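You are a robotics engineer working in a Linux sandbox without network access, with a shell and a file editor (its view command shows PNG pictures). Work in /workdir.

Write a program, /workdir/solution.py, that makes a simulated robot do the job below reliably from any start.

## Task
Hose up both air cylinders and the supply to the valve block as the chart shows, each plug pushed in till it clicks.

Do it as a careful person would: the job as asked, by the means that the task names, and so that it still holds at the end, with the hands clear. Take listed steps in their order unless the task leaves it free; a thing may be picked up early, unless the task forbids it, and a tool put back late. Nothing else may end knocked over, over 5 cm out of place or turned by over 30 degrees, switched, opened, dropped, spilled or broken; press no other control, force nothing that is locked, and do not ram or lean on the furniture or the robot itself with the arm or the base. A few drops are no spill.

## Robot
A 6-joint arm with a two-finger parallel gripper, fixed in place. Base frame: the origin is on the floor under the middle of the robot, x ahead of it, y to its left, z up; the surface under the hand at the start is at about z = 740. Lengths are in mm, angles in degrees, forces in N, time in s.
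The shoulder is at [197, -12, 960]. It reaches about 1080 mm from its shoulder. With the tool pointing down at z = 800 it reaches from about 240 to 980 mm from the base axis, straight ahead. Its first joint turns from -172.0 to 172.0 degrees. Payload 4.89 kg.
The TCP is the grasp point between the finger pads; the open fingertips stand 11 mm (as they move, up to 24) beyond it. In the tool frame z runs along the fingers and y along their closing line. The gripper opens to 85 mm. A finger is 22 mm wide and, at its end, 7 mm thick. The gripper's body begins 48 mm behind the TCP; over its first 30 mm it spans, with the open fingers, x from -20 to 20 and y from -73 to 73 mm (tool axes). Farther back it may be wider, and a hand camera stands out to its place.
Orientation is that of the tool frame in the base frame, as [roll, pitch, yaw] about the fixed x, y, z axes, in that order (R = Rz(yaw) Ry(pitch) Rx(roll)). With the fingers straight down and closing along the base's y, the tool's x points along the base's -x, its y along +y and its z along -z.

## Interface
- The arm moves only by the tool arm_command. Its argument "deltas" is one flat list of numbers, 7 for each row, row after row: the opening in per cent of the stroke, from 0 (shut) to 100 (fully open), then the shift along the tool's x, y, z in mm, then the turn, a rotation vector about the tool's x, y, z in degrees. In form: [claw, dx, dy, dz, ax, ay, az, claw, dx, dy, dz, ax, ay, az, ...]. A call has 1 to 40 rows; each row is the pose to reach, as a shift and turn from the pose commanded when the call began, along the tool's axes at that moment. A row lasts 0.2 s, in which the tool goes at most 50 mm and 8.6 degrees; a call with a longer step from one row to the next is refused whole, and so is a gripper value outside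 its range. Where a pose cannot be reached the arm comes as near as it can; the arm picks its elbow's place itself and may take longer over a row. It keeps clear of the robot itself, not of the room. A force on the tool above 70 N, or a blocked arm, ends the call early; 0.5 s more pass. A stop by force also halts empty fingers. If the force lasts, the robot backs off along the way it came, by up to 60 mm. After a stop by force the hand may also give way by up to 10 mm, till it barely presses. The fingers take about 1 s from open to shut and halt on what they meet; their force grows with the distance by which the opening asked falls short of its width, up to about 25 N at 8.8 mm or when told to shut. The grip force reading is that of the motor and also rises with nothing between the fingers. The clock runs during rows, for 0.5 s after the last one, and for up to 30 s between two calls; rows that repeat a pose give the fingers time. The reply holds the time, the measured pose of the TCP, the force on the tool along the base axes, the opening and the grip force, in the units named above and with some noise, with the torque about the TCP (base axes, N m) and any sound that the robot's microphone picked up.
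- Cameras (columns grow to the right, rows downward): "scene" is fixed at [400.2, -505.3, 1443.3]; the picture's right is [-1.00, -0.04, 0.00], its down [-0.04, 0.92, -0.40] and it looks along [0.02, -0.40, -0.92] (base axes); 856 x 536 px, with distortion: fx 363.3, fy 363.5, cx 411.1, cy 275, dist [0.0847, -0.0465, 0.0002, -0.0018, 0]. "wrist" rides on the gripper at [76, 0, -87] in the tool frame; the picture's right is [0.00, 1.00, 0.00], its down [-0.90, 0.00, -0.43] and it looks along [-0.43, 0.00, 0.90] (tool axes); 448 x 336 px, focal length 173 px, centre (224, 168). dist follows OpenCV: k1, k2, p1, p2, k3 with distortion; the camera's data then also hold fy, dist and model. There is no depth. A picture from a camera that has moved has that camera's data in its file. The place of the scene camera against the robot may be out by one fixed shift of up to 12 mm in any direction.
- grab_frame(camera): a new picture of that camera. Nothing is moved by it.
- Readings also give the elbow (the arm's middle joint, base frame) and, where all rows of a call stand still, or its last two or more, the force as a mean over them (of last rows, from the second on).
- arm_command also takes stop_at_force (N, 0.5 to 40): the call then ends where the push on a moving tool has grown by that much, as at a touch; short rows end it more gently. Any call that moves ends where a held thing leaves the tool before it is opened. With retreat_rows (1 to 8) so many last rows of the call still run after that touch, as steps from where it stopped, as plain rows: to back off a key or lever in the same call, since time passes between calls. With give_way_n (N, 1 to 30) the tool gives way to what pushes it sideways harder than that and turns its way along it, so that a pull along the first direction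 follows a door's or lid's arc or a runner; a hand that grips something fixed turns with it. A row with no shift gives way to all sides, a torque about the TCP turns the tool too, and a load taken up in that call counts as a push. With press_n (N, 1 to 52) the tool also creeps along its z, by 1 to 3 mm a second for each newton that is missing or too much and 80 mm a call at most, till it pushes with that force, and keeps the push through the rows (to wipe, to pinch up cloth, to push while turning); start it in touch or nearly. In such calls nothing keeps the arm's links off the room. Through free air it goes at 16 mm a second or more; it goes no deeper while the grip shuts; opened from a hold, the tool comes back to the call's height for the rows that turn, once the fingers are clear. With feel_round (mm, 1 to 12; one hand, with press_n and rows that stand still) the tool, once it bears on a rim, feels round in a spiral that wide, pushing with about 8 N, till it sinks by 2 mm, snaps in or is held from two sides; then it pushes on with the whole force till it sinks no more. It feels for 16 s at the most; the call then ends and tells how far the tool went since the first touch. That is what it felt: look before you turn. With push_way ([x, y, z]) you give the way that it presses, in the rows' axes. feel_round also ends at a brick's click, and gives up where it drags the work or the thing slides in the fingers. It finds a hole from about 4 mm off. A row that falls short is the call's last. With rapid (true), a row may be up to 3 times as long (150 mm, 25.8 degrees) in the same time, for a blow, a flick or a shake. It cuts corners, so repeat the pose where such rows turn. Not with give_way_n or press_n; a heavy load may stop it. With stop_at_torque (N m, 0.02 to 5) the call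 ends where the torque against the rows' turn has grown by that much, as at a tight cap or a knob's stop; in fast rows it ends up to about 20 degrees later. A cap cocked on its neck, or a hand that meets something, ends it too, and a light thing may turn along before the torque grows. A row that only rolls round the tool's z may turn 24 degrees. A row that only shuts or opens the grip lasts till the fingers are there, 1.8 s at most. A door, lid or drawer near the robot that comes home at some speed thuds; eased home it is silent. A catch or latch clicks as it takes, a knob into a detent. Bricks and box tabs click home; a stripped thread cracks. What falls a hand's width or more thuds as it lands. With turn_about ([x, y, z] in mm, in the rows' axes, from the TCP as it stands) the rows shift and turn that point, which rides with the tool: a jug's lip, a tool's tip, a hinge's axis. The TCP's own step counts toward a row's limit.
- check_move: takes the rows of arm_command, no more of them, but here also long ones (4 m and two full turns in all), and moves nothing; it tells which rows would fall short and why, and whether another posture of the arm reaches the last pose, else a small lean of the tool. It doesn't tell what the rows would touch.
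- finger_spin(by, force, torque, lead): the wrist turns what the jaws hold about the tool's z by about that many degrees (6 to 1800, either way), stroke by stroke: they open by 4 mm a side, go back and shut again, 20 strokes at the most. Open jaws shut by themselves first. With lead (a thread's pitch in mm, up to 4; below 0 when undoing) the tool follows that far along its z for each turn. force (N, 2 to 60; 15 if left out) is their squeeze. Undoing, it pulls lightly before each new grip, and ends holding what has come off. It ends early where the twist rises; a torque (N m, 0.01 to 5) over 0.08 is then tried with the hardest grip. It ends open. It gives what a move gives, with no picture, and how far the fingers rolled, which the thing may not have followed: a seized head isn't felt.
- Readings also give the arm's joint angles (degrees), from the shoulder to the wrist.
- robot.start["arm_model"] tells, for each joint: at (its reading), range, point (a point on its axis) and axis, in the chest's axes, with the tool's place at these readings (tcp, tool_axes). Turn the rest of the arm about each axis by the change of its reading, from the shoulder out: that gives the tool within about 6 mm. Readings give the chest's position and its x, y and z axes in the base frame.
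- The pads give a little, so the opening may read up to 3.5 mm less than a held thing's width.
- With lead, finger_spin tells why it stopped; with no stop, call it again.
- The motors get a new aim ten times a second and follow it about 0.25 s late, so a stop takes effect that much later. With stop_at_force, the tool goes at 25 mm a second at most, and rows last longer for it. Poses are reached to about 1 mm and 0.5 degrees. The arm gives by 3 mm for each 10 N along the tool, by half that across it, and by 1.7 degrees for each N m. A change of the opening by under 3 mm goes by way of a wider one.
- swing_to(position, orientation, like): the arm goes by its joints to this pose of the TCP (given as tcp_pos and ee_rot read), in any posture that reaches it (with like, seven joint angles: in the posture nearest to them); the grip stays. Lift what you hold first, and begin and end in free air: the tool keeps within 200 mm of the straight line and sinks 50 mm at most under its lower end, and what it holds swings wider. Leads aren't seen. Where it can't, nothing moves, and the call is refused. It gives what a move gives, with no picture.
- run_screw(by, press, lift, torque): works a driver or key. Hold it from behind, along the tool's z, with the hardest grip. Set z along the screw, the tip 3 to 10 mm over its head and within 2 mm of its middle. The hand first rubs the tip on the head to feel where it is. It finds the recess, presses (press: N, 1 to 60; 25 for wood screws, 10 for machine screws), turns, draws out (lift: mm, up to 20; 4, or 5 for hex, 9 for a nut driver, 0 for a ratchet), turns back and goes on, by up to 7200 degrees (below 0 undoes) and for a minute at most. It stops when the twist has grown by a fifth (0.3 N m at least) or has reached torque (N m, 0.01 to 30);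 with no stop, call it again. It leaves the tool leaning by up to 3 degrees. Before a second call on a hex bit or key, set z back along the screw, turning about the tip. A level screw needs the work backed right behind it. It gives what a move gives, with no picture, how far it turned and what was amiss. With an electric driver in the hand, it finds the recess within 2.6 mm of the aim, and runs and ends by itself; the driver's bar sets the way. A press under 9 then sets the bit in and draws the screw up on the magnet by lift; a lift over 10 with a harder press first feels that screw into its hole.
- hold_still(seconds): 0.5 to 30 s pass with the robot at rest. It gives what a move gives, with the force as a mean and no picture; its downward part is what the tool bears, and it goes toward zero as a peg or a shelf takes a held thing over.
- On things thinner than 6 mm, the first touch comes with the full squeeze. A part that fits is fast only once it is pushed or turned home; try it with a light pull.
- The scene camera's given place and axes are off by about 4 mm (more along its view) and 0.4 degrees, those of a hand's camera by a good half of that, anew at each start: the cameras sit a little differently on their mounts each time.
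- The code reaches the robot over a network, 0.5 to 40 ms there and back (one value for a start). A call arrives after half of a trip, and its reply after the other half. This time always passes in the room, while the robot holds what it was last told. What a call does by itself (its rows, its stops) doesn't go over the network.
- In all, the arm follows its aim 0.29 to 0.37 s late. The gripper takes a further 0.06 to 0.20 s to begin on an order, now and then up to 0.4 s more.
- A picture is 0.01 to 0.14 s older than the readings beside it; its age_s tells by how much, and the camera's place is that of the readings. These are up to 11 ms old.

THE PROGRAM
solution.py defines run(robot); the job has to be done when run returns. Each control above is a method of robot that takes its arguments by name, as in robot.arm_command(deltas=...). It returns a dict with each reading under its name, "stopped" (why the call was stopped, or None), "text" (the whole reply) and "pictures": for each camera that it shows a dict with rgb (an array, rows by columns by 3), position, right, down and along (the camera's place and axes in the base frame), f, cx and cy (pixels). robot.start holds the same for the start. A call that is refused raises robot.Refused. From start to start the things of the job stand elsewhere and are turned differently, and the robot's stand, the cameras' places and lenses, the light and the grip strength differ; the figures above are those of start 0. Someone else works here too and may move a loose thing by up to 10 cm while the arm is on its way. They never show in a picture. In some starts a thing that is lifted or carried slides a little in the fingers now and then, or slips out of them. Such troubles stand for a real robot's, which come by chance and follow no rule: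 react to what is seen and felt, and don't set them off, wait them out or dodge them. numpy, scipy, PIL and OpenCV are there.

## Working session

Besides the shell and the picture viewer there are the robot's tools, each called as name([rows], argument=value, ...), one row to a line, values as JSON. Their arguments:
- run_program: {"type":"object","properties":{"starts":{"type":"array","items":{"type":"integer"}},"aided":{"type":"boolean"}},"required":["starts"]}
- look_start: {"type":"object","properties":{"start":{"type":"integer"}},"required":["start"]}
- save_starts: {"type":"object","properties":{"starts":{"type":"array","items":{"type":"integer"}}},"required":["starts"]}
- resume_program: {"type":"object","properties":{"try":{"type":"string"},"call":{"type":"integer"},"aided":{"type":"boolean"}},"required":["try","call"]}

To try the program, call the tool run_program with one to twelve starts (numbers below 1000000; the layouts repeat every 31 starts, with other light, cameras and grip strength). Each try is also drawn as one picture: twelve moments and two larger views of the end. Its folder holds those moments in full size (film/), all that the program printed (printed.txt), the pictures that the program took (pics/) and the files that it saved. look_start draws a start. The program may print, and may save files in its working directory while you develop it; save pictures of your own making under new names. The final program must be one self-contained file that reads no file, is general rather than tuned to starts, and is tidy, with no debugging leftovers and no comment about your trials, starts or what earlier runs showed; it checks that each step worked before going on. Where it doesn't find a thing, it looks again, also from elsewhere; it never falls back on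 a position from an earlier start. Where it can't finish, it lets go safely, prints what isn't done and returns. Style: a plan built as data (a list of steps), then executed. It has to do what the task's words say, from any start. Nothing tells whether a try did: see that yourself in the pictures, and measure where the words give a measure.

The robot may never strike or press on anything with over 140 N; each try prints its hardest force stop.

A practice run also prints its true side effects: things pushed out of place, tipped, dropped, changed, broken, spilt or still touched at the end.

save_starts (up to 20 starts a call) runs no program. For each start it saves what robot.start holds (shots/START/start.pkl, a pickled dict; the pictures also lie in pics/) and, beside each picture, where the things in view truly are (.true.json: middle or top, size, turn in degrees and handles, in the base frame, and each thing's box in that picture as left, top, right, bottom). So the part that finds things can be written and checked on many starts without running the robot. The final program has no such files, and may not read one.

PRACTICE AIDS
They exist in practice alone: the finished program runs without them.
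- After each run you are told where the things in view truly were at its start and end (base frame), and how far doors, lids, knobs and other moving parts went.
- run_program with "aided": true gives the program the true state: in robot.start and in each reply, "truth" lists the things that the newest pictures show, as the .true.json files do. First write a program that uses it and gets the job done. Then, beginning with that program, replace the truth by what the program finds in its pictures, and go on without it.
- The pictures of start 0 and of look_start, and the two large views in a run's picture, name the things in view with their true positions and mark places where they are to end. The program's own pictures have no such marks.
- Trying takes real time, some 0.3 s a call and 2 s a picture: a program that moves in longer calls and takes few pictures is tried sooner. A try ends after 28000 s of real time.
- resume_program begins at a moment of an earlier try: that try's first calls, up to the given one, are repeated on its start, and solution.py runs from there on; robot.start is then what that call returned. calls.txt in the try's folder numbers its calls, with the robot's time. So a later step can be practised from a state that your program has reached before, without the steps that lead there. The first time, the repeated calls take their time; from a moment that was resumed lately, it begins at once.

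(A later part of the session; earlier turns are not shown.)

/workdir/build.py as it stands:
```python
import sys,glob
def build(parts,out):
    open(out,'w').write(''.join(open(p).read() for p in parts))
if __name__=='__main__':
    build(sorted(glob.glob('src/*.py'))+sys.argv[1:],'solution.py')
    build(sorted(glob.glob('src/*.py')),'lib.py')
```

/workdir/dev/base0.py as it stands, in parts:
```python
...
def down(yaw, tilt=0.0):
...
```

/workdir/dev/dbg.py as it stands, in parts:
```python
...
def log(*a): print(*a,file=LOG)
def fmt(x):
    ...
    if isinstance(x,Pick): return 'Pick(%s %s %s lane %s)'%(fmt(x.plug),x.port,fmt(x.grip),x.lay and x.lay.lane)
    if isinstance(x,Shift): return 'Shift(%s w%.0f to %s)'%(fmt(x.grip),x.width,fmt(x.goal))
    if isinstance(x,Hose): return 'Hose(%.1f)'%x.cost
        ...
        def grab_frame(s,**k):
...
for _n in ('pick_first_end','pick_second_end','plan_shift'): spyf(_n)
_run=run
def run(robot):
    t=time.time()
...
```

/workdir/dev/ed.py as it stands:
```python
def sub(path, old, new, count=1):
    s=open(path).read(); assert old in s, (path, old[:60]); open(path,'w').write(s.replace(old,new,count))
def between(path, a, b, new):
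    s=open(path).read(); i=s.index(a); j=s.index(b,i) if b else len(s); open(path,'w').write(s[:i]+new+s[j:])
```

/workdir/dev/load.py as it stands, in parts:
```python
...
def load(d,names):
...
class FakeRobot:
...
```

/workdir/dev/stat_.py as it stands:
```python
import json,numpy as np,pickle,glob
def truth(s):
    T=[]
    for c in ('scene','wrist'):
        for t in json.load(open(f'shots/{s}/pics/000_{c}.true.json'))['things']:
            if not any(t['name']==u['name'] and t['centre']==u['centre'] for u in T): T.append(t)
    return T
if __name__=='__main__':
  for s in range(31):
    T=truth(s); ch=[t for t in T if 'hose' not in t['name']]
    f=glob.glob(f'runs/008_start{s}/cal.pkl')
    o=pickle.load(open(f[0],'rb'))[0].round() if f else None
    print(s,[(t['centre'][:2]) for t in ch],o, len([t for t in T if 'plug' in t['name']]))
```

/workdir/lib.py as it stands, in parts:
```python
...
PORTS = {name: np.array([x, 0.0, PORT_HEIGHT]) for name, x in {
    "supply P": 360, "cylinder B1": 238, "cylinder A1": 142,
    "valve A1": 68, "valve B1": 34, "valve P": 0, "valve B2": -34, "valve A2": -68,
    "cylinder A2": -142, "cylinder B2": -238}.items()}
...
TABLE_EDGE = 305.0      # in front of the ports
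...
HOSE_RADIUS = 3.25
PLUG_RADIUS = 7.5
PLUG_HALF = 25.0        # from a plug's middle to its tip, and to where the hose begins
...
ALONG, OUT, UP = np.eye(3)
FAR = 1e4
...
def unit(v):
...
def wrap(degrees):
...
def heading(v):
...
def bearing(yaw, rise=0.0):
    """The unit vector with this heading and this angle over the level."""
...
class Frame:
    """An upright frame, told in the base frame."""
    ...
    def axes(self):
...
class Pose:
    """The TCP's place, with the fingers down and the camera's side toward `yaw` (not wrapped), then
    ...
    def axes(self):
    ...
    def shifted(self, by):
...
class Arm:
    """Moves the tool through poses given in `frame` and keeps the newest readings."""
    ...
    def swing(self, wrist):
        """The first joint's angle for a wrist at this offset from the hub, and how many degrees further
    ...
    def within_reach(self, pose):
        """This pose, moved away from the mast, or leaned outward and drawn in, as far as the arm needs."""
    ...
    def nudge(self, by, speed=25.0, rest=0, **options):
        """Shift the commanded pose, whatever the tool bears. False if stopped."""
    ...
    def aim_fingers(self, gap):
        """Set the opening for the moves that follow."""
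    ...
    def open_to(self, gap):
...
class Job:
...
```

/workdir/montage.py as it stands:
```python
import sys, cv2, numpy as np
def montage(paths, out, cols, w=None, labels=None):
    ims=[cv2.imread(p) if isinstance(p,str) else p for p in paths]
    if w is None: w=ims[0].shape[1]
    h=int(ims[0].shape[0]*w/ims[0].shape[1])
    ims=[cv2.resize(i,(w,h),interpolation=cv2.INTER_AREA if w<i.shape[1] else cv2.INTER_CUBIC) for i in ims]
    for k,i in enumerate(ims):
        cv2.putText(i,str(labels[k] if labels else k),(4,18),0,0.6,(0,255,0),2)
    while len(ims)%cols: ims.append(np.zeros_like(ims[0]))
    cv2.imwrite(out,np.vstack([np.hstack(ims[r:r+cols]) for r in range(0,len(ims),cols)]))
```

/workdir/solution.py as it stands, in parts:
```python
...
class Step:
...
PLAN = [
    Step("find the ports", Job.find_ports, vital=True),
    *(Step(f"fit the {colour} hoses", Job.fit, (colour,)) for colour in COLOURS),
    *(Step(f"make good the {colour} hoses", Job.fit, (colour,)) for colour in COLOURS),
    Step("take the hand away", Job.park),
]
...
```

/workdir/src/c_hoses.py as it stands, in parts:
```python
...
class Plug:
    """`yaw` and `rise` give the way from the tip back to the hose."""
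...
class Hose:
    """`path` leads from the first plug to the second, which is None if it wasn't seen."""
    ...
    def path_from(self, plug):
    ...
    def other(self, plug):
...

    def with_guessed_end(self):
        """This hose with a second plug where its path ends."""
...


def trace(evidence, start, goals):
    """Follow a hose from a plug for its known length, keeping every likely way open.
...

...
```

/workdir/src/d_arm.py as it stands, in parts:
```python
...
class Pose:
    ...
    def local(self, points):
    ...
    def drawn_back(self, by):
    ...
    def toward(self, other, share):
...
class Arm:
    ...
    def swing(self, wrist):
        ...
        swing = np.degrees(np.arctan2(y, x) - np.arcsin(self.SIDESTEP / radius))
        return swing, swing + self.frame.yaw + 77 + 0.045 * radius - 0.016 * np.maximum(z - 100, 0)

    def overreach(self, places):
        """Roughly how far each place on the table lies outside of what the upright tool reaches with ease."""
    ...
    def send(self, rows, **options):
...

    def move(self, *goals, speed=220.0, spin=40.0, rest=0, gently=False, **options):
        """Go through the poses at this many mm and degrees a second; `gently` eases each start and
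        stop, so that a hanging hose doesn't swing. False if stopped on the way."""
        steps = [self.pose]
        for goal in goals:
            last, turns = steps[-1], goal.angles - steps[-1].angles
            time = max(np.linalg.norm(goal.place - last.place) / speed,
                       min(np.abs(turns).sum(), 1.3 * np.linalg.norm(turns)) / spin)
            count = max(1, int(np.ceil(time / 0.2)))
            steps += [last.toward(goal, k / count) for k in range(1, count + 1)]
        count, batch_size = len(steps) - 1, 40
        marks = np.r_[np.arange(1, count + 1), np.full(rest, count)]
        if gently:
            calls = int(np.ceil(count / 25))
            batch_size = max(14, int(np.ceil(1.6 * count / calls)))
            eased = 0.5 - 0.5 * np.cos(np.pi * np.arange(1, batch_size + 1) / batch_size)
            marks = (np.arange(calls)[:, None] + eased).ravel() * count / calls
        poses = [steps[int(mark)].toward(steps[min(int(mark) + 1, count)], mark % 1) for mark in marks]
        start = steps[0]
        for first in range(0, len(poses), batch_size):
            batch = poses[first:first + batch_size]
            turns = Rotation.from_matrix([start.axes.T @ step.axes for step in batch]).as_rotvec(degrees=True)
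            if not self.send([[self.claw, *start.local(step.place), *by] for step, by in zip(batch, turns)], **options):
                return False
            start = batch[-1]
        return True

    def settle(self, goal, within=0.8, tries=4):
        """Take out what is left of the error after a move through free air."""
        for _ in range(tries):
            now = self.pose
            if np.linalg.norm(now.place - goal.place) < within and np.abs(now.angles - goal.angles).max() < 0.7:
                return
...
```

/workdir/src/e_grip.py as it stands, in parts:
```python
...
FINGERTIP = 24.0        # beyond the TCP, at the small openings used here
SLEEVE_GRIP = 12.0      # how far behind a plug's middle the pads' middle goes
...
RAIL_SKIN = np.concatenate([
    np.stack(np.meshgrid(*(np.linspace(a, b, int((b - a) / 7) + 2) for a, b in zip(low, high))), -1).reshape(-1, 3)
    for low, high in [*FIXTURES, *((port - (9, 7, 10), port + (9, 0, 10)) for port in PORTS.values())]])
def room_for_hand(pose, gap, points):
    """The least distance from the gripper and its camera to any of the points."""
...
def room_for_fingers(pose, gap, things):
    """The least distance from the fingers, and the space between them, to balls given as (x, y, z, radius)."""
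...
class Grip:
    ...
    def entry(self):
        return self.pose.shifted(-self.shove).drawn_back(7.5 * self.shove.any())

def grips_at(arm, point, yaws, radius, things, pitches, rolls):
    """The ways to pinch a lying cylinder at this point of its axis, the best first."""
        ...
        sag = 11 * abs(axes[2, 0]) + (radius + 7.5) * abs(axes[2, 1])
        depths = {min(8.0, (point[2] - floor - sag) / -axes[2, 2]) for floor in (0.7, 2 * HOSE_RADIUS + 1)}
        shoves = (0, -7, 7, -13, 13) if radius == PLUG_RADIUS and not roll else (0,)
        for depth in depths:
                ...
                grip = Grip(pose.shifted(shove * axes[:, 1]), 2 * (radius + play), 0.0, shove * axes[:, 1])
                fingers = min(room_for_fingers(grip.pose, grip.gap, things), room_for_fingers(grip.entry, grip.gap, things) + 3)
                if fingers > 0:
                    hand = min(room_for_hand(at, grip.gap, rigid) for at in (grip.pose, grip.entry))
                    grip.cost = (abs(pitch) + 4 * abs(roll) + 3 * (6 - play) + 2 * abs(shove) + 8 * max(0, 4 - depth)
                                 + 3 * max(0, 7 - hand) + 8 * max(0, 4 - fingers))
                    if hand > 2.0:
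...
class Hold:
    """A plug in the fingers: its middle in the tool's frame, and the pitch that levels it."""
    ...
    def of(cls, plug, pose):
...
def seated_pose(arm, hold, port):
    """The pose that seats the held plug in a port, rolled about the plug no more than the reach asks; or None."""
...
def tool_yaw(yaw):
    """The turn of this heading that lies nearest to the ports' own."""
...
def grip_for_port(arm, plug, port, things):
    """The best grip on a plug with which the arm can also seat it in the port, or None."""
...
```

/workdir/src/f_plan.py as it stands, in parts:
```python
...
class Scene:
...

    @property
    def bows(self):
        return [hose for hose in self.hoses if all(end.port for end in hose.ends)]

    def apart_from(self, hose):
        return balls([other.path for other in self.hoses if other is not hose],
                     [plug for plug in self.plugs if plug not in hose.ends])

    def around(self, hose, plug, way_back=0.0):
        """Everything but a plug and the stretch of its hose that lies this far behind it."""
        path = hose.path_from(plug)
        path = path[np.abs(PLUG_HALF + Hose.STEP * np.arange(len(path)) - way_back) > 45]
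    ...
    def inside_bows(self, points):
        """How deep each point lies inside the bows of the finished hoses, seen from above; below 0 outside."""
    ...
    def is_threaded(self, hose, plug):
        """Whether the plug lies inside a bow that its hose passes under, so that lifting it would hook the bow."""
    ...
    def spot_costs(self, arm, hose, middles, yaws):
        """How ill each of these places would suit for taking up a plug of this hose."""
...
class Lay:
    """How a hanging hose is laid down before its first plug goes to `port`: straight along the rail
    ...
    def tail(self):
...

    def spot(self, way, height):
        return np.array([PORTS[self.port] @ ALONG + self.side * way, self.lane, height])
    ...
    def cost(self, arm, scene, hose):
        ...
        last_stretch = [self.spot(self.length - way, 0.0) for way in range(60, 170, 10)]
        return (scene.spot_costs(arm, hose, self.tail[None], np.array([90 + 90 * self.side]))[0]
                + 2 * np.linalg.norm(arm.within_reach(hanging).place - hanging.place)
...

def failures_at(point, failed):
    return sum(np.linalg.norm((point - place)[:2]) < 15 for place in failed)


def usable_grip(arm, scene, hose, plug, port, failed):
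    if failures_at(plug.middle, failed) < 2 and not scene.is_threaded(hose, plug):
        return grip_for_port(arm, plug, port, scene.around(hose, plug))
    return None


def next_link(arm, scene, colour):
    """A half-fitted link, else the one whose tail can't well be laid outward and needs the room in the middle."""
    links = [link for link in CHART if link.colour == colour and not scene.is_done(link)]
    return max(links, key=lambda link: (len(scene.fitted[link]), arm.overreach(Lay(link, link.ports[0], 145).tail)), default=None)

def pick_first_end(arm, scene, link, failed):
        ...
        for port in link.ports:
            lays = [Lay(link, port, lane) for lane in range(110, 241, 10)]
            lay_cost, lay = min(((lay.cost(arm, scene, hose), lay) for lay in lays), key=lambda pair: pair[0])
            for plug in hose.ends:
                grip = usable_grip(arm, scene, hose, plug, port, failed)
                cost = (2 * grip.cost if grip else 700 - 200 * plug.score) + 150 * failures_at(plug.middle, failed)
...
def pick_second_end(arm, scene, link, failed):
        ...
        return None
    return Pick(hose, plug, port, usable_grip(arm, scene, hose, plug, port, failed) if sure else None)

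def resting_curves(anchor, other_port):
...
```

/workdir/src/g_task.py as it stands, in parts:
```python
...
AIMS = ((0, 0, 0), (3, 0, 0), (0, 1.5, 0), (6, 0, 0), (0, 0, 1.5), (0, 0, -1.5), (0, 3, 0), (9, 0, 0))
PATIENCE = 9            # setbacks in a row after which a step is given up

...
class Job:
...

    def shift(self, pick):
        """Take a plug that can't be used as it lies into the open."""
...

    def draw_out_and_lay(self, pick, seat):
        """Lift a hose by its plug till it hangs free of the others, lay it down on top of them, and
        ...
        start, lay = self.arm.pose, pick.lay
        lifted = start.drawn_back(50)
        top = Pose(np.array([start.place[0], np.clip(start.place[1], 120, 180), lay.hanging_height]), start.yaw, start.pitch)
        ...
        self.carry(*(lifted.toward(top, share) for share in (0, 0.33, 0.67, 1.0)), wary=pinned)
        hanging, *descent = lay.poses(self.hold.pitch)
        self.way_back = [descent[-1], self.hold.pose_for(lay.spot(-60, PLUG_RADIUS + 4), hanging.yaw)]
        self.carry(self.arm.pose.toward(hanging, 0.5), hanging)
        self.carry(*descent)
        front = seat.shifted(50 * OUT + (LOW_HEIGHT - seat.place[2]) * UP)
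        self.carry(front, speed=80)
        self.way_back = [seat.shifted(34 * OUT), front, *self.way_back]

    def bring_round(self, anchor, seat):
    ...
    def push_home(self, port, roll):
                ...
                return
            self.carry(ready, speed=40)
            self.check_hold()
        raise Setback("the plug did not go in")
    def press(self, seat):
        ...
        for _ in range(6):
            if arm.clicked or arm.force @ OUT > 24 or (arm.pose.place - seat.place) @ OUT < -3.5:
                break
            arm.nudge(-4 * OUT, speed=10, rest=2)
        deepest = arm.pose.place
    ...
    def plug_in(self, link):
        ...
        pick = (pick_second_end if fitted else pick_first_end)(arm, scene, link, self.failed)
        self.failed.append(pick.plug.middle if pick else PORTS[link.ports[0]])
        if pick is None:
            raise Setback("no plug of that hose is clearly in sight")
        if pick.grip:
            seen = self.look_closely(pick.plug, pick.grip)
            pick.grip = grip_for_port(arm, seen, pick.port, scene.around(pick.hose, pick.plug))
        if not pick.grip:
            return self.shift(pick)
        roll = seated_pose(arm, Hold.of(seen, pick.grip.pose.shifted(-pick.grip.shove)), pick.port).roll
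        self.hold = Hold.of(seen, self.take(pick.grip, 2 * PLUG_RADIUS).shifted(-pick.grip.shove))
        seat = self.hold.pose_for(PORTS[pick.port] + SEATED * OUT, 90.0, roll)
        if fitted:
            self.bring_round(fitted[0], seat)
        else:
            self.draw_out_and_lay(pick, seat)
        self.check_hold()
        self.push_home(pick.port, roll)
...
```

```bash
cd /workdir && cat > dev/t9.py <<'E'
from load import *
import re,os
R=pickle.load(open('dev/rails.pkl','rb'))
rows=[]
for d in sorted(glob.glob('runs/0*_start*')):
    if not os.path.exists(d+'/log.txt'): continue
    k=int(d.split('start')[1]); arm=Arm(FakeRobot(k%31)); arm.frame=Frame(R[k%31].astype(float),0.)
    seen=set()
    for l in open(d+'/log.txt'):
        m=re.search(r'Pose\[(.*?)\]\[(.*?)\]',l)
        if not m or not l.startswith('    #'): continue
        try: p=np.array(list(map(float,m[1].split()))); a=list(map(float,m[2].split()))
        except: continue
        if p[2]>800 or len(a)<3 or d<'runs/009': continue
        pose=Pose(p,*a); w=pose.place-242*pose.axes[:,2]-arm.hub; sw,sp=arm.swing(w)
        hit="robot's body" in l
        rows.append((hit,np.hypot(*w[:2]),w[2],sw,sp,a[1],k))
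A=np.array(rows,float); np.save('dev/mast.npy',A)
H=A[A[:,0]>0]; 
_,i=np.unique(np.round(H[:,1:3]/15),axis=0,return_index=True)
print(H[i][np.argsort(H[i][:,2])])
F=A[A[:,0]==0]; F=F[F[:,4]<2]; _,i=np.unique(np.round(F[:,1:3]/30),axis=0,return_index=True); print(len(F)); print(F[i][np.argsort(F[i][:,2])])
for k in (0,4,7,10,17): s=FakeRobot(k).start; print(np.add(s['arm_model']['point'][0],s['chest position']))
E
python3 dev/t9.py
```

```text
[[   1.   472.3   89.1 -112.2  -13.9   -0.3   10. ]
 [   1.   475.1   91.1 -112.   -13.7    0.3   10. ]
 [   1.   419.1  150.4 -108.8  -13.8   -0.1   10. ]
 [   1.   538.9  152.8 -110.3   -9.9    0.2   10. ]
 [   1.   448.   152.9 -114.   -17.7   -0.1   10. ]
 [   1.   353.8  153.1 -106.7  -14.7   -0.2   10. ]
 [   1.   548.3  153.6 -109.4   -8.6    0.    10. ]
 [   1.   406.7  153.7 -107.7  -13.2    0.    10. ]
 [   1.   392.4  157.8 -106.6  -12.8   -0.3   10. ]
 [   1.   398.4  158.3 -106.8  -12.8   -0.3   10. ]
 [   1.   544.1  159.  -110.3   -9.7    0.2   10. ]
 [   1.   414.3  207.5 -107.8  -13.8    0.    10. ]
 [   1.   411.1  209.1 -107.6  -13.9    0.2   10. ]
 [   1.   432.3  216.  -110.2  -15.6    0.2   10. ]
 [   1.   389.7  217.1 -106.1  -13.5    0.2   10. ]
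 [   1.   437.6  220.1 -110.3  -15.5   -0.    10. ]
 [   1.   390.4  225.7 -106.1  -13.6    0.2   10. ]
 [   1.   403.9  227.5 -106.6  -13.5   -0.4   10. ]
 [   1.   395.9  236.8 -106.1  -13.4   -0.3   10. ]
 [   1.   408.2  241.4 -107.   -13.9    0.    10. ]
 [   1.   370.9  360.6 -106.1  -16.6   28.   131. ]
 [   1.   346.4  485.8 -107.9  -21.5   20.4   10. ]
 [   1.   342.3  507.   -98.7  -12.8   20.2    0. ]
 [   1.   384.2  517.7  -87.8   -0.2   28.   131. ]
 [   1.   379.5  519.3  -87.5   -0.1   27.8  131. ]
 [   1.   424.6  610.   -88.3   -0.3    0.2  128. ]
 [   1.   415.1  635.   -84.     3.1   -0.4    2. ]]
93
[[   0.   352.    20.8  -92.4    0.5   28.1  131. ]
 [   0.   484.5   21.6  -96.9    1.9   27.7  134. ]
 [   0.   434.4   34.2  -96.6   -0.    10.    10. ]
 [   0.   435.4   35.5  -96.7   -0.1   10.    10. ]
 [   0.   442.5   56.2  -96.7    0.2   10.    10. ]
 [   0.   351.2   63.2  -92.2    0.6   -0.1   23. ]
 [   0.   379.6   64.3  -93.     1.1   -0.1   19. ]
 [   0.   424.7   72.8 -107.1  -11.    -0.1   10. ]
 [   0.   512.8   73.4  -98.2    1.9    0.     0. ]
 [   0.   426.2   96.5  -94.2    2.    19.8  134. ]
 [   0.   460.2   98.9  -97.1    0.6   10.2   10. ]
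 [   0.   369.3  113.7  -93.7   -0.3    0.1  130. ]
 [   0.   421.8  117.3 -107.5  -11.8   -0.1   10. ]
 [   0.   463.9  128.1  -97.9   -0.5    9.7   10. ]
 [   0.   474.4  148.7 -112.3  -14.8   -0.2   10. ]
 [   0.   354.5  153.2 -106.6  -14.5   -0.1   10. ]
 [   0.   357.1  207.   -89.7    1.6   27.9  131. ]
 [   0.   479.1  211.2  -95.8    1.    20.3  131. ]
 [   0.   496.5  243.   -96.6    0.4    0.2  124. ]
 [   0.   488.   332.7  -94.8    0.4   28.5  134. ]
 [   0.   450.1  346.4  -93.3    0.    20.3  131. ]
 [   0.   431.   361.8  -92.1    0.1    0.3  130. ]
 [   0.   487.   363.8  -94.6    0.1    0.2  124. ]
 [   0.   370.9  403.   -88.9   -0.    28.   131. ]
 [   0.   451.1  421.   -91.7    0.5   19.6  131. ]
 [   0.   490.6  430.4  -93.3    0.5    0.   130. ]
 [   0.   456.4  437.3  -91.1    1.    -0.3  125. ]
 [   0.   414.8  437.8  -89.6    0.6    0.4  128. ]
 [   0.   451.4  487.5  -90.5    0.6   19.6  131. ]
 [   0.   413.5  487.9  -89.     0.4   20.2  134. ]
 [   0.   462.4  501.7  -91.2    0.2   -0.3  125. ]
 [   0.   483.6  501.9  -91.8    0.6    0.   130. ]
 [   0.   382.5  515.8  -91.3   -3.7   10.6    3. ]
 [   0.   409.3  522.2  -87.4    1.2    0.1   23. ]]
[ 60.1   0.1 959.9]
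[ 60.    0.1 960. ]
[ 59.9   0.1 959.9]
[ 59.9   0.1 959.9]
[ 60.3   0.  960.1]
```

```bash
cd /workdir && cp -r src src_012 && python3 - <<'E'
import sys; sys.path.insert(0,'dev')
from ed import *
A='src/d_arm.py'
sub(A,"return swing, swing + self.frame.yaw + 77 + 0.045 * radius - 0.016 * np.maximum(z - 100, 0)",
      "return swing, swing + self.frame.yaw + 77 + 0.045 * radius - np.interp(z, (100, 430, 700), (0, 5, 19))")
between(A,"    def move(self","    def settle",'''    def move(self, *goals, speed=220.0, spin=40.0, rest=0, gently=False, **options):
        """Go through the poses at this many mm and degrees a second, passing over any that the arm falls short of.
        `gently` eases each start and stop, so that a hanging hose doesn't swing. False if stopped on the way."""
        steps, left = [self.pose], [goals[1:]]
        for k, goal in enumerate(goals):
            last, turns = steps[-1], goal.angles - steps[-1].angles
            time = max(np.linalg.norm(goal.place - last.place) / speed,
                       min(np.abs(turns).sum(), 1.3 * np.linalg.norm(turns)) / spin)
            count = max(1, int(np.ceil(time / 0.2)))
            steps += [last.toward(goal, i / count) for i in range(1, count + 1)]
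            left += [goals[k + 1:]] * count
        count, batch_size = len(steps) - 1, 40
        marks = np.r_[np.arange(1, count + 1), np.full(rest, count)]
        if gently:
            calls = int(np.ceil(count / 25))
            batch_size = max(14, int(np.ceil(1.6 * count / calls)))
            eased = 0.5 - 0.5 * np.cos(np.pi * np.arange(1, batch_size + 1) / batch_size)
            marks = (np.arange(calls)[:, None] + eased).ravel() * count / calls
        poses = [steps[int(mark)].toward(steps[min(int(mark) + 1, count)], mark % 1) for mark in marks]
        start = steps[0]
        for first in range(0, len(poses), batch_size):
            batch = poses[first:first + batch_size]
            turns = Rotation.from_matrix([start.axes.T @ step.axes for step in batch]).as_rotvec(degrees=True)
            if not self.send([[self.claw, *start.local(step.place), *by] for step, by in zip(batch, turns)], **options):
                return False
            if "out of reach" in self.reading["text"]:
                later = left[np.linalg.norm([step.place - self.pose.place for step in steps], axis=1).argmin()]
                return not later or self.move(*later, speed=speed, spin=spin, rest=rest, gently=gently, **options)
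            start = batch[-1]
        return True

''')
G='src/e_grip.py'
sub(G,"drawn_back(7.5 * self.shove.any())","drawn_back(9.5 * self.shove.any())")
sub(G,"shoves = (0, -7, 7, -13, 13) if","shoves = (0, -8, 8, -14, 14, -21, 21) if")
sub(G,"""                fingers = min(room_for_fingers(grip.pose, grip.gap, things), room_for_fingers(grip.entry, grip.gap, things) + 3)
                if fingers > 0:""","""                fingers, entry = (room_for_fingers(at, grip.gap, things) for at in (grip.pose, grip.entry))
                if min(fingers, entry) > 0:""")
sub(G,"""grip.cost = (abs(pitch) + 4 * abs(roll) + 3 * (6 - play) + 2 * abs(shove) + 8 * max(0, 4 - depth)
                                 + 3 * max(0, 7 - hand) + 8 * max(0, 4 - fingers))""",
"""grip.cost = (2 * abs(pitch) + 6 * abs(roll) + 3 * (6 - play) + 1.5 * abs(shove) + 8 * max(0, 4 - depth)
                                 + 3 * max(0, 7 - hand) + 8 * max(0, 4 + 0.2 * abs(shove) - fingers, 3 - entry))""")
P='src/f_plan.py'
between(P,"    @property\n    def hanging_height","    def spot(",'''    @property
    def hanging_height(self):
        return self.length + 95

    @property
    def tails(self):
        """Where the free plug may come to lie once the first is in. A short hose springs outward till it meets another."""
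        outermost = max(self.lane + 15, 215 if self.length < 300 else 0)
        return np.array([self.spot(self.length - 60, PLUG_RADIUS) + way * OUT for way in np.arange(10, outermost - self.lane + 5, 10)])

''')
sub(P,"""        return (scene.spot_costs(arm, hose, self.tail[None], np.array([90 + 90 * self.side]))[0]""",
"""        return (scene.spot_costs(arm, hose, self.tails, np.full(len(self.tails), 90 + 90 * self.side)).max()""")
sub(P,"arm.overreach(Lay(link, link.ports[0], 145).tail))","arm.overreach(Lay(link, link.ports[0], 145).tails[0]))")
sub(P,"for lane in range(110, 241, 10)]","for lane in range(110, 231, 10)]")
between(P,"def failures_at","def next_link",'''def failures_at(point, failed):
    return sum(np.linalg.norm((point - place)[:2]) < 25 for place in failed)


def usable_grip(arm, scene, hose, plug, port):
    return None if scene.is_threaded(hose, plug) else grip_for_port(arm, plug, port, scene.around(hose, plug))


''')
sub(P,"grip = usable_grip(arm, scene, hose, plug, port, failed)","grip = usable_grip(arm, scene, hose, plug, port)")
sub(P,"usable_grip(arm, scene, hose, plug, port, failed) if sure","usable_grip(arm, scene, hose, plug, port) if sure")
E
grep -n "def plan_shift" -B12 src/f_plan.py
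```

```text
178-    return np.array([curve for curve in curves if curve[:, 1].max() < TABLE_EDGE - 25])
179-
180-
181-@dataclass
182-class Shift:
183-    """Pinch something of this width at `point`, and take it to `goal`."""
184-    grip: Grip
185-    width: float
186-    point: np.ndarray
187-    goal: Pose
188-
189-
190:def plan_shift(arm, scene, pick, failed):
```

```bash
cd /workdir && python3 - <<'E'
import glob,re
import numpy as np
ok=[];bad=[]
def nums(s): return list(map(float,s.split()))
for d in sorted(glob.glob('runs/012_*')):
    L=open(d+'/log.txt').read().split('\n')
    for i,l in enumerate(L):
        if l.startswith('> press Pose'):
            seat=nums(re.search(r'Pose\[(.*?)\]',l)[1]); rows=[]; j=i-1
            while True:
                if j==i: j+=1
                if not L[j].startswith('    #'): break
                m=re.search(r'Pose\[(.*?)\].*? F \[(.*?)\]',L[j]); rows.append((nums(m[1])[1]-seat[1],nums(m[2])[1],'snap' in L[j])); j+=1
            k=int(np.argmax([r[1] for r in rows])); rows=rows[:k+1]
            (ok if 'True' in L[j] else bad).append((d[-3:],' '.join('%.0f:%.0f%s'%(a,b,'*'*c) for a,b,c in rows)))
print(len(ok),len(bad))
for d,s in ok:
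    if any(float(t.split(':')[0])>5 and float(t.split(':')[1].strip('*'))>6 for t in s.split()) or '*' not in s: print('ok',d,s)
for x in bad: print('bad',*x)
E
```

```text
Traceback (most recent call last):
  File "<stdin>", line 14, in <module>
ValueError: attempt to get argmax of an empty sequence
```

```bash
cd /workdir && cat > dev/ins3.py <<'E'
import glob,re,sys
import numpy as np
ok=[];bad=[]
def nums(s): return list(map(float,s.split()))
for d in sys.argv[1:]:
    L=open(d+'/log.txt').read().split('\n')
    for i,l in enumerate(L):
        if l.startswith('> press Pose') and L[i-1].startswith('    #'):
            seat=nums(re.search(r'Pose\[(.*?)\]',l)[1]); rows=[]; j=i-1
            while True:
                if j==i: j+=1
                if not L[j].startswith('    #'): break
                m=re.search(r'Pose\[(.*?)\].*? F \[(.*?)\]',L[j]); rows.append((nums(m[1])[1]-seat[1],nums(m[2])[1],'snap' in L[j])); j+=1
            k=int(np.argmin([r[0] for r in rows])); rows=rows[:k+1]
            (ok if 'True' in L[j] else bad).append((d[-3:],' '.join('%.0f:%.0f%s'%(a,b,'*'*c) for a,b,c in rows)))
print(len(ok),len(bad))
for d,s in ok:
    if any(float(t.split(':')[0])>5 and float(t.split(':')[1].strip('*'))>6 for t in s.split()) or '*' not in s: print('ok',d,s)
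for x in bad: print('bad',*x)
E
python3 dev/ins3.py runs/012_*
```

```text
78 16
ok 124 9:7 5:4 3:8 1:13 -3:14* -2:0 -2:-4 -2:-7 -3:5
ok 125 8:4 6:6 4:13 1:16 -3:16 -8:14
ok 127 9:6 7:9 5:16 3:20 0:22*
ok 134 7:3 6:8 3:12 0:14*
bad 125 8:0 5:3 4:12 2:18 -0:24 -1:36
bad 125 8:0 4:2 3:12 2:20 1:28
bad 125 7:0 3:1 2:11 2:19 1:28
bad 125 8:0 4:4 3:14 2:20 1:32
bad 125 7:0 3:2 2:11 2:22 1:30
bad 125 8:0 3:1 2:8 2:20 1:29
bad 125 6:0 3:4 2:13 2:22 1:34
bad 125 7:3 5:8 3:12 2:25
bad 134 10:7 10:17 7:24 5:29
bad 134 9:6 9:18 8:27
bad 134 7:0 3:3 1:7 -1:17 -1:25
bad 134 8:-0 3:0 -0:2 -1:10 -2:23 -2:32
bad 134 7:-0 3:0 -1:0 -4:1
bad 134 8:0 4:0 0:-0 -4:1
bad 134 8:-0 4:-0 -0:0 -4:1
bad 134 7:0 3:1 -0:1 -2:10 -2:20 -3:33
```

```bash
cd /workdir && python3 - <<'E'
import sys; sys.path.insert(0,'dev')
from ed import *
H='src/c_hoses.py'
between(H,"    def with_guessed_end","def trace",'''    @property
    def overhangs(self):
        return self.path[-1] @ UP < 0

    def with_guessed_end(self):
        """This hose with a second plug where its path ends. From the table's edge on, it is taken to hang down."""
        path = self.path.copy()
        for edge in np.flatnonzero(path[:, 1] > TABLE_EDGE - 5)[:1]:
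            path[edge:] = path[edge] * (1, 1, 0) - np.outer(self.STEP * np.arange(1, len(path) - edge + 1), UP)
        back = unit(path[-2] - path[-1])
        guess = Plug(self.ends[0].colour, path[-1] - PLUG_HALF * back, heading(back), score=0.0)
        return Hose((self.ends[0], guess), path, self.cost)


''')
G='src/e_grip.py'
sub(G,"""        depths = {min(8.0, (point[2] - floor - sag) / -axes[2, 2]) for floor in (0.7, 2 * HOSE_RADIUS + 1)}
""","""        depths = {min(19.0 - 1.5 * radius, (point[2] - floor - sag) / -axes[2, 2]) for floor in (0.7, 2 * HOSE_RADIUS + 1)}
""")
P='src/f_plan.py'
between(P,"@dataclass\nclass Shift","",'''@dataclass
class Shift:
    """Pinch something of this width at `point`, and take it to `goal`. From there the hand may go on
    through the poses of `run`, with the hose sliding between its fingers."""
    grip: Grip
    width: float
    point: np.ndarray
    goal: Pose
    run: list


def free_moves(arm, scene, pick, point, yaw, on_plug):
    """Where a point of a loose hose might be dragged, as (cost, place, turn, run)."""
    hose, plug = pick.hose, pick.plug
    ways, lengths, turns = (v.ravel() for v in np.meshgrid(
        np.arange(0, 360, 20.0), (35, 60, 90, 130, 180), (0, -20, 20, -45, 45)))
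    shifts = bearing(ways) * lengths[:, None]
    near_ends, far_ends = (point + shifts + np.hypot(*offset[:2]) * bearing(heading(offset) + turns)
                           for offset in (plug.middle - point, hose.other(plug).middle - point))
    costs = (scene.spot_costs(arm, hose, near_ends, plug.yaw + turns) + 0.15 * lengths + 0.3 * np.abs(turns)
             + (0.0 if on_plug else 0.6) * np.maximum(0, -shifts @ bearing(yaw))
             + 2 * np.maximum(0, far_ends[:, 1] - (TABLE_EDGE - 45)))
    return [(cost, point + shift, by, []) for cost, shift, by in zip(costs, shifts, turns)]


def tethered_moves(arm, scene, pick, way_back, yaw):
    """The same for a half-fitted hose. If it hangs over the table's edge, a drag alone won't
    bring its end up, so the fingers run on along the curve to the plug."""
    hose, moves = pick.hose, []
    others = cKDTree(np.concatenate([scene.apart_from(hose)[:, :2], [[FAR, FAR]]]))
    for curve in resting_curves(hose.ends[0], pick.port):
        at = max(2, len(curve) - 1 - int(way_back / Hose.STEP))
        yaws = np.array([heading(step) for step in curve[:-2] - curve[2:]])[at - 2:]
        turns = wrap(yaws - yaw)
        run = list(zip(curve[at:], turns))[4:-5:4] if hose.overhangs else []
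        end, end_yaw = (curve[-1], yaws[-1]) if run else (curve[at] - way_back * bearing(yaws[0]), yaws[0])
        room = min((others.query(place[:2])[0] for place, _ in run), default=FAR)
        cost = scene.spot_costs(arm, hose, end[None], np.array([end_yaw]))[0] + 6 * max(0, 26 - room)
        moves.append((cost, curve[at], turns[0], run))
    return moves


def plan_shift(arm, scene, pick, failed):
    """How to get an awkward plug into the open, by itself or by its hose; or None."""
    hose, plug = pick.hose, pick.plug
    line = np.concatenate([plug.point([0.0, 5, 10, 15, 20]), hose.path_from(plug)])
    threaded = scene.is_threaded(hose, plug)
    best_cost, best = FAR, None
    for index in (2, *range(8, len(line) - 14, 3)):
        way_back, on_plug = index * Hose.STEP, index == 2
        if best_cost < 0.4 * way_back:
            break
        point = plug.point(SLEEVE_GRIP) if on_plug else line[index]
        if (on_plug and not plug.score or line[index - 2:index + 12, 1].max() > TABLE_EDGE - 10 and not on_plug
                or threaded and scene.inside_bows([point])[0] > -10):
            continue
        yaw = heading(line[index + 2] - line[index - 2])
        radius, rolls = (PLUG_RADIUS, (0, -10, 10, -15, 15, -20, 20)) if on_plug else (HOSE_RADIUS, (0, -5, 5, -10, 10))
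        grips = grips_at(arm, point, (tool_yaw(yaw), tool_yaw(yaw + 180)), radius, scene.around(hose, plug, way_back),
                         (0, 10, -10, 20, -20, 28), rolls)
        if not grips:
            continue
        pose = grips[0].pose
        moves = (tethered_moves(arm, scene, pick, way_back, yaw) if hose.ends[0].port
                 else free_moves(arm, scene, pick, point, yaw, on_plug))
        for cost, place, by, run in sorted(moves, key=lambda move: move[0])[:120]:
            cost += (grips[0].cost + 0.4 * way_back + 60 * failures_at(point, failed) + 50 * failures_at(place, failed)
                     + (0 if run else 4 * max(0, 30 - np.linalg.norm((place - point)[:2]))))
            goal = Pose(np.r_[(place + pose.place - point)[:2], min(pose.place[2], 34.0)], *(pose.angles + (by, 0, 0)))
            poses = [Pose(np.r_[spot[:2], FINGERTIP + 1.7], pose.yaw + angle) for spot, angle in [(place, by), *run]] if run else [goal]
            if (cost < best_cost and all(map(arm.reaches, poses)) and room_for_hand(poses[0], 30.0, RAIL_SKIN) > 5
                    and scene.inside_bows([place])[0] < -15):
                best_cost, best = cost, Shift(grips[0], 2 * radius, point, poses[0], poses[1:])
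    return best
''')
T='src/g_task.py'
sub(T,"PATIENCE = 9   ","PATIENCE = 12  ")
between(T,"    def shift(self, pick)","    def draw_out_and_lay",'''    def shift(self, shift):
        """Take a plug that can't be used as it lies into the open."""
        arm = self.arm
        self.failed += [shift.point, shift.goal.place]
        arm.aim_fingers(shift.grip.gap)
        arm.move(arm.within_reach(shift.grip.entry.drawn_back(110)))
        self.take(shift.grip, shift.width)
        self.carry(shift.grip.pose.drawn_back(14), shift.goal.drawn_back(14), wary=True)
        arm.move(shift.goal.drawn_back(1), speed=25, stop_at_force=4)
        if shift.run:
            arm.open_to(11.0)
            arm.move(*shift.run, speed=25, stop_at_force=7)
            arm.open_to(24.0)

''')
between(T,"        lifted = start.drawn_back(50)","        self.way_back = [descent[-1]",'''        hanging, *descent = lay.poses(self.hold.pitch)
        lifted = start.drawn_back(50)
        top = Pose(np.array([start.place[0], np.clip(start.place[1], 120, 180), lay.hanging_height - 80]), start.yaw, start.pitch)
        free = top.shifted(np.clip((hanging.place - top.place) @ ALONG, -120, 120) * ALONG + 80 * UP)
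        pinned = self.scene.inside_bows(pick.hose.path).max() > -10 or pick.hose.path[:, 1].min() < 5
        self.way_back = [lifted, start.drawn_back(3)]
        self.carry(*(lifted.toward(top, share) for share in (0, 0.33, 0.67, 1.0)), free, wary=pinned)
''')
sub(T,"""            self.carry(ready, speed=40)
""","""            arm.nudge((1 + max(0, arm.force @ OUT) / 2.5) * OUT, rest=1)
            self.carry(ready, speed=40)
""")
sub(T,"""            if arm.clicked or arm.force @ OUT > 24 or (arm.pose.place - seat.place) @ OUT < -3.5:
                break
""","""            to_go = (arm.pose.place - seat.place) @ OUT
            if arm.clicked or arm.force @ OUT > (24 if to_go < 6 else 13) or to_go < -3.5:
                break
""")
between(T,"        self.failed.append(pick.plug.middle if pick","        roll = seated_pose(arm, Hold.of(seen",'''        if pick is None:
            self.failed.append(PORTS[link.ports[0]])
            raise Setback("no plug of that hose is clearly in sight")
        stubborn = failures_at(pick.plug.middle, self.failed) % 3 == 2
        self.failed.append(pick.plug.middle)
        shift = plan_shift(arm, scene, pick, self.failed) if stubborn or not pick.grip else None
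        if pick.grip and not shift:
            seen = self.look_closely(pick.plug, pick.grip)
            pick.grip = grip_for_port(arm, seen, pick.port, scene.around(pick.hose, pick.plug))
            shift = None if pick.grip else plan_shift(arm, scene, pick, self.failed)
        if shift:
            return self.shift(shift)
        if not pick.grip:
            raise Setback("there is no place to take hold of the hose")
''')
D='dev/dbg.py'
sub(D,"return 'Shift(%s w%.0f to %s)'%(fmt(x.grip),x.width,fmt(x.goal))","return 'Shift(%s w%.0f to %s run %s)'%(fmt(x.grip),x.width,fmt(x.goal),x.run and fmt(x.run[-1]))")
sub('dev/load.py',"return 'Shift(%s w%.0f to %s)'%(fmt(x.grip),x.width,fmt(x.goal))","return 'Shift(%s w%.0f to %s run %s)'%(fmt(x.grip),x.width,fmt(x.goal),x.run and fmt(x.run[-1]))")
E
python3 build.py dev/dbg.py; cat dev/t6.py; python3 dev/t6.py 012_start128:128 012_start128:137 012_start128:182 012_start128:200 012_start131:217 012_start125:22 012_start125:151 012_start125:184 012_start131:73 012_start131:97 2>&1 | cut -c1-260; ls runs/012_start131/s*.pkl | tr '\n' ' ' | sed 's/runs.012_start131.//g'
```

```text
from load import *
for a in sys.argv[1:]:
    d,n=a.split(':'); t=time.time(); job,sc,V=replay('runs/'+d,int(n)); t1=time.time()
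    link=next(filter(None,(next_link(job.arm,sc,c) for c in COLOURS)))
    pick=(pick_second_end if sc.fitted[link] else pick_first_end)(job.arm,sc,link,[np.zeros(3)])
    print(a,link,fmt(pick),'t %.1f %.1f'%(t1-t,time.time()-t1))
    if pick and not pick.grip: t=time.time(); print('     ',fmt(plan_shift(job.arm,sc,pick,[])),'t %.1f'%(time.time()-t))
012_start128:128 the red hose from valve P to supply P Pick(Plug(red [ 340.1  303.4 -335. ] y0 r0.0 s0.00) valve P None lane None) t 3.4 0.0
      Shift(Grip(Pose[345.9 280.3  24.7][95.  0.  0.] gap 18 cost 0 shove 0) w6 to Pose[220.4 220.3  25.7][163.1   0.    0. ] run Pose[-99.  227.1  25.7][180.   0.   0.]) t 0.1
012_start128:137 the red hose from valve P to supply P Pick(Plug(red [ 341.9  300.9 -335. ] y0 r0.0 s0.00) valve P None lane None) t 3.5 0.0
      Shift(Grip(Pose[344.5 281.4  31.5][96.1  0.   0. ] gap 18 cost 0 shove 0) w6 to Pose[220.4 220.3  25.7][163.1   0.    0. ] run Pose[-99.  227.1  25.7][180.   0.   0.]) t 0.1
012_start128:182 the red hose from valve P to supply P Pick(Plug(red [ 280.3  301.5 -320. ] y0 r0.0 s0.00) valve P None lane None) t 3.7 0.0
      Shift(Grip(Pose[283.8 282.1  31.5][114.7   0.    0. ] gap 18 cost 0 shove 0) w6 to Pose[205.7 223.7  25.7][167.7   0.    0. ] run Pose[-94.  227.1  25.7][180.   0.   0.]) t 0.1
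012_start128:200 the red hose from valve P to supply P Pick(Plug(red [ 250.6  302.8 -300. ] y0 r0.0 s0.00) valve P None lane None) t 3.4 0.0
      Shift(Grip(Pose[251.3 281.9  25.1][136.7   0.    0. ] gap 18 cost 0 shove 0) w6 to Pose[190.9 225.7  25.7][172.2   0.    0. ] run Pose[-109.   226.9   25.7][180.   0.   0.]) t 0.1
012_start131:217 the red hose from valve P to supply P Pick(Plug(red [ 300.2  301.7 -330. ] y0 r0.0 s0.00) valve P None lane None) t 3.0 0.0
      Shift(Grip(Pose[310.6 274.8  24.7][108.   0.   0.] gap 18 cost 0 shove 0) w6 to Pose[220.4 219.7  25.7][163.1   0.    0. ] run Pose[-99.  226.5  25.7][180.   0.   0.]) t 0.1
012_start125:22 the blue hose from valve A1 to cylinder A1 Pick(Plug(blue [-77.9 171.5   8. ] y-3 r3.4 s0.95) valve A1 None lane None) t 6.2 0.0
      Shift(Grip(Pose[ 54.8 151.8  33. ][-19.  10.   0.] gap 18 cost 48 shove 0) w6 to Pose[ 73.2 175.7  33. ][-36.9  10.    0. ] run []) t 0.8
012_start125:151 the yellow hose from valve B2 to cylinder B2 Pick(Plug(yellow [-322.3  241.6    7.7] y348 r1.4 s0.96) cylinder B2 None lane 210) t 5.8 0.1
      Shift(Grip(Pose[-283.2  231.6   24.7][-14.9   0.    0. ] gap 12 cost 37 shove 0) w6 to Pose[-277.2  197.2   24.7][-14.9   0.    0. ] run []) t 0.2
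012_start125:184 the yellow hose from valve B2 to cylinder B2 Pick(Plug(yellow [-324.3  229.     7.8] y355 r5.5 s0.97) cylinder B2 Grip(Pose[-307.2  213.4   27. ][-5.4 20.   0. ] gap 23 cost 91 shove 14) lane 210) t 5.4 0.1
012_start131:73 the blue hose from valve A1 to cylinder A1 Pick(Plug(blue [283.8 183.2   7.4] y186 r2.1 s0.96) cylinder A1 None lane None) t 4.8 0.0
      Shift(Grip(Pose[183.9 163.9  31.5][192.   0.   0.] gap 18 cost 35 shove 0) w6 to Pose[165.5 190.6  31.5][210.   0.   0.] run []) t 0.8
012_start131:97 the blue hose from valve A1 to cylinder A1 Pick(Plug(blue [287.8 168.3   8. ] y182 r-0.8 s0.97) cylinder A1 Grip(Pose[276.7 146.9  24.7][182.4   0.    0. ] gap 27 cost 52 shove 21) lane None) t 5.0 0.0
s009.pkl s022.pkl s034.pkl s046.pkl s060.pkl s073.pkl s085.pkl s097.pkl s109.pkl s121.pkl s130.pkl s139.pkl s152.pkl s165.pkl s178.pkl s191.pkl s204.pkl s217.pkl s226.pkl s235.pkl s244.pkl s253.pkl s262.pkl s271.pkl s280.pkl s289.pkl s298.pkl s307.pkl s316.pkl s325.pkl s334.pkl s343.pkl s352.pkl s361.pkl s370.pkl s379.pkl 
```

```bash
cd /workdir && sed -n '376,380p;428,432p' runs/012_start128/calls.txt | cut -c1-140; grep -n -E '^> survey' runs/012_start128/log.txt | sed -n 9,10p;  grep -E '^> survey' runs/012_start131/log.txt | sed -n 17,18p; python3 - <<'E'
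import sys; sys.path.insert(0,'dev')
from ed import *
sub('dev/dbg.py',"_run=run\n","""_carry=Job.carry
def carry(self,*p,**k):
    try: return _carry(self,*p,**k)
    finally:
        if SNAP and self.hold and self.hold.colour=='red': self.robot.grab_frame(camera='scene'); STATE['calls']+=1
Job.carry=carry
SNAP=False
_run=run
""")
E
sed -i 's/^SNAP=False/SNAP=True/' dev/dbg.py; python3 build.py dev/dbg.py
```

```text
376 657.4 s arm_command
377 658.8 s arm_command
378 660.0 s arm_command
379 662.9 s arm_command
380 662.9 s grab_frame
428 772.0 s arm_command
429 773.6 s arm_command
430 775.1 s arm_command
431 777.1 s arm_command
432 777.2 s grab_frame
320:> survey [call 378]
365:> survey [call 430]
> survey [call 620]
> survey [call 672]
```

resume_program(try="012_start128", call=430)

```text
start 128: the program ran to its end; ended at 871 s after 70 calls; force stops 0; side effects: none; picture: runs/013_start128/film.png
truly, at the start (base frame, mm): red air hose middle [496.0, -418.0, 743.0]; red hose plug middle [809.0, -452.0, 747.0], turned -5.0 degrees; red hose plug middle [183.0, -385.0, 747.0], turned 0.0 degrees; yellow air hose middle [540.0, -397.0, 746.0]; yellow hose plug middle [770.0, -387.0, 747.0], turned 5.0 degrees; yellow hose plug middle [313.0, -429.0, 748.0], turned -166.0 degrees; yellow air hose middle [547.0, -491.0, 744.0]; yellow hose plug middle [776.0, -517.0, 747.0], turned -2.0 degrees; yellow hose plug middle [319.0, -466.0, 747.0], turned -4.0 degrees; blue air hose middle [730.0, -482.0, 744.0]; blue hose plug middle [888.0, -508.0, 747.0], turned -10.0 degrees; blue hose plug middle [573.0, -457.0, 747.0], turned -8.0 degrees; blue air hose middle [393.0, -522.0, 744.0]; blue hose plug middle [553.0, -512.0, 747.0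], turned 2.0 degrees; blue hose plug middle [234.0, -531.0, 747.0], turned 5.0 degrees
truly, at the end (base frame, mm): red air hose middle [896.0, -316.0, 679.0]; yellow air hose middle [687.0, -455.0, 766.0]; yellow hose plug middle [788.0, -568.0, 787.0], turned -1.0 degrees; yellow hose plug middle [584.0, -568.0, 787.0], turned 6.0 degrees; yellow air hose middle [414.0, -456.0, 765.0]; yellow hose plug middle [516.0, -568.0, 787.0], turned -171.0 degrees; yellow hose plug middle [312.0, -568.0, 787.0], turned 80.0 degrees; blue air hose middle [657.0, -479.0, 779.0]; blue hose plug middle [692.0, -567.0, 787.0], turned 177.0 degrees; blue hose plug middle [618.0, -567.0, 787.0], turned 170.0 degrees; blue air hose middle [447.0, -480.0, 779.0]; blue hose plug middle [482.0, -567.0, 787.0], turned -173.0 degrees; blue hose plug middle [408.0, -568.0, 787.0], turned -112.0 degrees
Could not find the ports (the valve block was not found).
Not done: the blue hose from valve A1 to cylinder A1; the blue hose from valve A2 to cylinder A2; the yellow hose from valve B1 to cylinder B1; the yellow hose from valve B2 to cylinder B2; the red hose from valve P to supply P
wall 59 cpu 3 pics 33
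```

resume_program(try="012_start128", call=378)

```text
start 128: the program ran to its end; ended at 755 s after 70 calls; force stops 0; side effects: none; picture: runs/014_start128/film.png
truly, at the start (base frame, mm): red air hose middle [496.0, -418.0, 743.0]; red hose plug middle [809.0, -452.0, 747.0], turned -5.0 degrees; red hose plug middle [183.0, -385.0, 747.0], turned 0.0 degrees; yellow air hose middle [540.0, -397.0, 746.0]; yellow hose plug middle [770.0, -387.0, 747.0], turned 5.0 degrees; yellow hose plug middle [313.0, -429.0, 748.0], turned -166.0 degrees; yellow air hose middle [547.0, -491.0, 744.0]; yellow hose plug middle [776.0, -517.0, 747.0], turned -2.0 degrees; yellow hose plug middle [319.0, -466.0, 747.0], turned -4.0 degrees; blue air hose middle [730.0, -482.0, 744.0]; blue hose plug middle [888.0, -508.0, 747.0], turned -10.0 degrees; blue hose plug middle [573.0, -457.0, 747.0], turned -8.0 degrees; blue air hose middle [393.0, -522.0, 744.0]; blue hose plug middle [553.0, -512.0, 747.0], turned 2.0 degrees; blue hose plug middle [234.0, -531.0, 747.0], turned 5.0 degrees
truly, at the end (base frame, mm): red air hose middle [496.0, -417.0, 743.0]; red hose plug middle [809.0, -452.0, 747.0], turned -4.0 degrees; red hose plug middle [183.0, -385.0, 747.0], turned -1.0 degrees; yellow air hose middle [687.0, -455.0, 766.0]; yellow hose plug middle [788.0, -568.0, 787.0], turned -1.0 degrees; yellow hose plug middle [584.0, -568.0, 787.0], turned 6.0 degrees; yellow air hose middle [414.0, -455.0, 765.0]; yellow hose plug middle [516.0, -568.0, 787.0], turned -172.0 degrees; yellow hose plug middle [312.0, -568.0, 787.0], turned 81.0 degrees; blue air hose middle [657.0, -479.0, 779.0]; blue hose plug middle [692.0, -567.0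, 787.0], turned 177.0 degrees; blue hose plug middle [618.0, -567.0, 787.0], turned 170.0 degrees; blue air hose middle [447.0, -480.0, 779.0]; blue hose plug middle [482.0, -567.0, 787.0], turned -173.0 degrees; blue hose plug middle [408.0, -568.0, 787.0], turned -112.0 degrees
Could not find the ports (the valve block was not found).
Not done: the blue hose from valve A1 to cylinder A1; the blue hose from valve A2 to cylinder A2; the yellow hose from valve B1 to cylinder B1; the yellow hose from valve B2 to cylinder B2; the red hose from valve P to supply P
wall 67 cpu 4 pics 33
```

```bash
cd /workdir && cat > dev/res.py <<'E'
# usage: res.py RUN:call ... -> dev/dbg_res.py (debug hooks + the calibrations of those moments), and builds
import sys,pickle,os
import numpy as np
T={}
for a in sys.argv[1:]:
    d,c=a.split(':'); r=pickle.load(open(f'runs/{d}/w020.pkl','rb'))
    t=[float(l.split()[1]) for l in open(f'runs/{d}/calls.txt') if l.split()[0]==c][0]
    T[t]=(r['frame'][0].tolist(),float(r['frame'][1]),r['mount'].tolist(),np.asarray(r['white']).tolist())
open('dev/dbg_res.py','w').write(open('dev/dbg.py').read()+'''
RESUME=%r
def preset(job):
    o,y,m,w=RESUME[min(RESUME,key=lambda t:abs(t-job.robot.start['clock']))]
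    job.arm.frame,job.mount,job.white=Frame(np.array(o),y),np.array(m),np.array(w,np.float32)
PLAN[0]=Step('preset',preset)
'''%T)
os.system('python3 build.py dev/dbg_res.py')
E
python3 dev/res.py 012_start128:430 012_start128:378 012_start131:620 012_start131:672; tail -7 solution.py | cut -c1-200
```

```text
    print('wall %.0f cpu %.0f pics %d'%(time.time()-t,time.process_time(),STATE['n']),STATE.get('notes',''))

RESUME={775.1: ([550.4952896789274, -576.6591953310735, 740.5327115144013], 0.014828831874355016, [-1.2524161681123438, -1.3273937198721173, -2.7705561088142536, -0.12137427494092971, 0.05772186444538
def preset(job):
    o,y,m,w=RESUME[min(RESUME,key=lambda t:abs(t-job.robot.start['clock']))]
    job.arm.frame,job.mount,job.white=Frame(np.array(o),y),np.array(m),np.array(w,np.float32)
PLAN[0]=Step('preset',preset)
```

resume_program(try="012_start128", call=430)

```text
start 128: the program ran to its end; ended at 1855 s after 703 calls; force stops 0; side effects: none; picture: runs/015_start128/film.png
truly, at the start (base frame, mm): red air hose middle [496.0, -418.0, 743.0]; red hose plug middle [809.0, -452.0, 747.0], turned -5.0 degrees; red hose plug middle [183.0, -385.0, 747.0], turned 0.0 degrees; yellow air hose middle [540.0, -397.0, 746.0]; yellow hose plug middle [770.0, -387.0, 747.0], turned 5.0 degrees; yellow hose plug middle [313.0, -429.0, 748.0], turned -166.0 degrees; yellow air hose middle [547.0, -491.0, 744.0]; yellow hose plug middle [776.0, -517.0, 747.0], turned -2.0 degrees; yellow hose plug middle [319.0, -466.0, 747.0], turned -4.0 degrees; blue air hose middle [730.0, -482.0, 744.0]; blue hose plug middle [888.0, -508.0, 747.0], turned -10.0 degrees; blue hose plug middle [573.0, -457.0, 747.0], turned -8.0 degrees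; blue air hose middle [393.0, -522.0, 744.0]; blue hose plug middle [553.0, -512.0, 747.0], turned 2.0 degrees; blue hose plug middle [234.0, -531.0, 747.0], turned 5.0 degrees
truly, at the end (base frame, mm): red air hose middle [844.0, -328.0, 682.0]; red hose plug middle [822.0, -240.0, 427.0], turned -115.0 degrees; red hose plug middle [909.0, -565.0, 787.0], turned -180.0 degrees; yellow air hose middle [687.0, -455.0, 766.0]; yellow hose plug middle [788.0, -568.0, 787.0], turned -1.0 degrees; yellow hose plug middle [584.0, -568.0, 787.0], turned 6.0 degrees; yellow air hose middle [414.0, -456.0, 765.0]; yellow hose plug middle [516.0, -568.0, 787.0], turned -171.0 degrees; yellow hose plug middle [312.0, -568.0, 787.0], turned 80.0 degrees; blue air hose middle [657.0, -479.0, 779.0]; blue hose plug middle [692.0, -567.0, 787.0], turned 177.0 degrees; blue hose plug middle [618.0, -567.0, 787.0], turned 170.0 degrees; blue air hose middle [447.0, -480.0, 779.0]; blue hose plug middle [482.0, -567.0, 787.0], turned -173.0 degrees; blue hose plug middle [408.0, -568.0, 787.0], turned -112.0 degrees
Could not fit the red hoses (the red hose from valve P to supply P: no plug of that hose is clearly in sight).
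Could not make good the red hoses (the red hose from valve P to supply P: no plug of that hose is clearly in sight).
Not done: the red hose from valve P to supply P
wall 1068 cpu 184 pics 225 ['r:no plug of that hose is ', 'shift', 'shift', 'shift', 'shift', 'shift', 'shift', 'shift', 'shift', 'shift', 'shift', 'shift', 'r:no plug of that hose is ', 'shift', 'press_again', 'shift', 'shift', 'shift', 'shift', 'shift', 'shift', 'shift', 'shift', 'shift']
```

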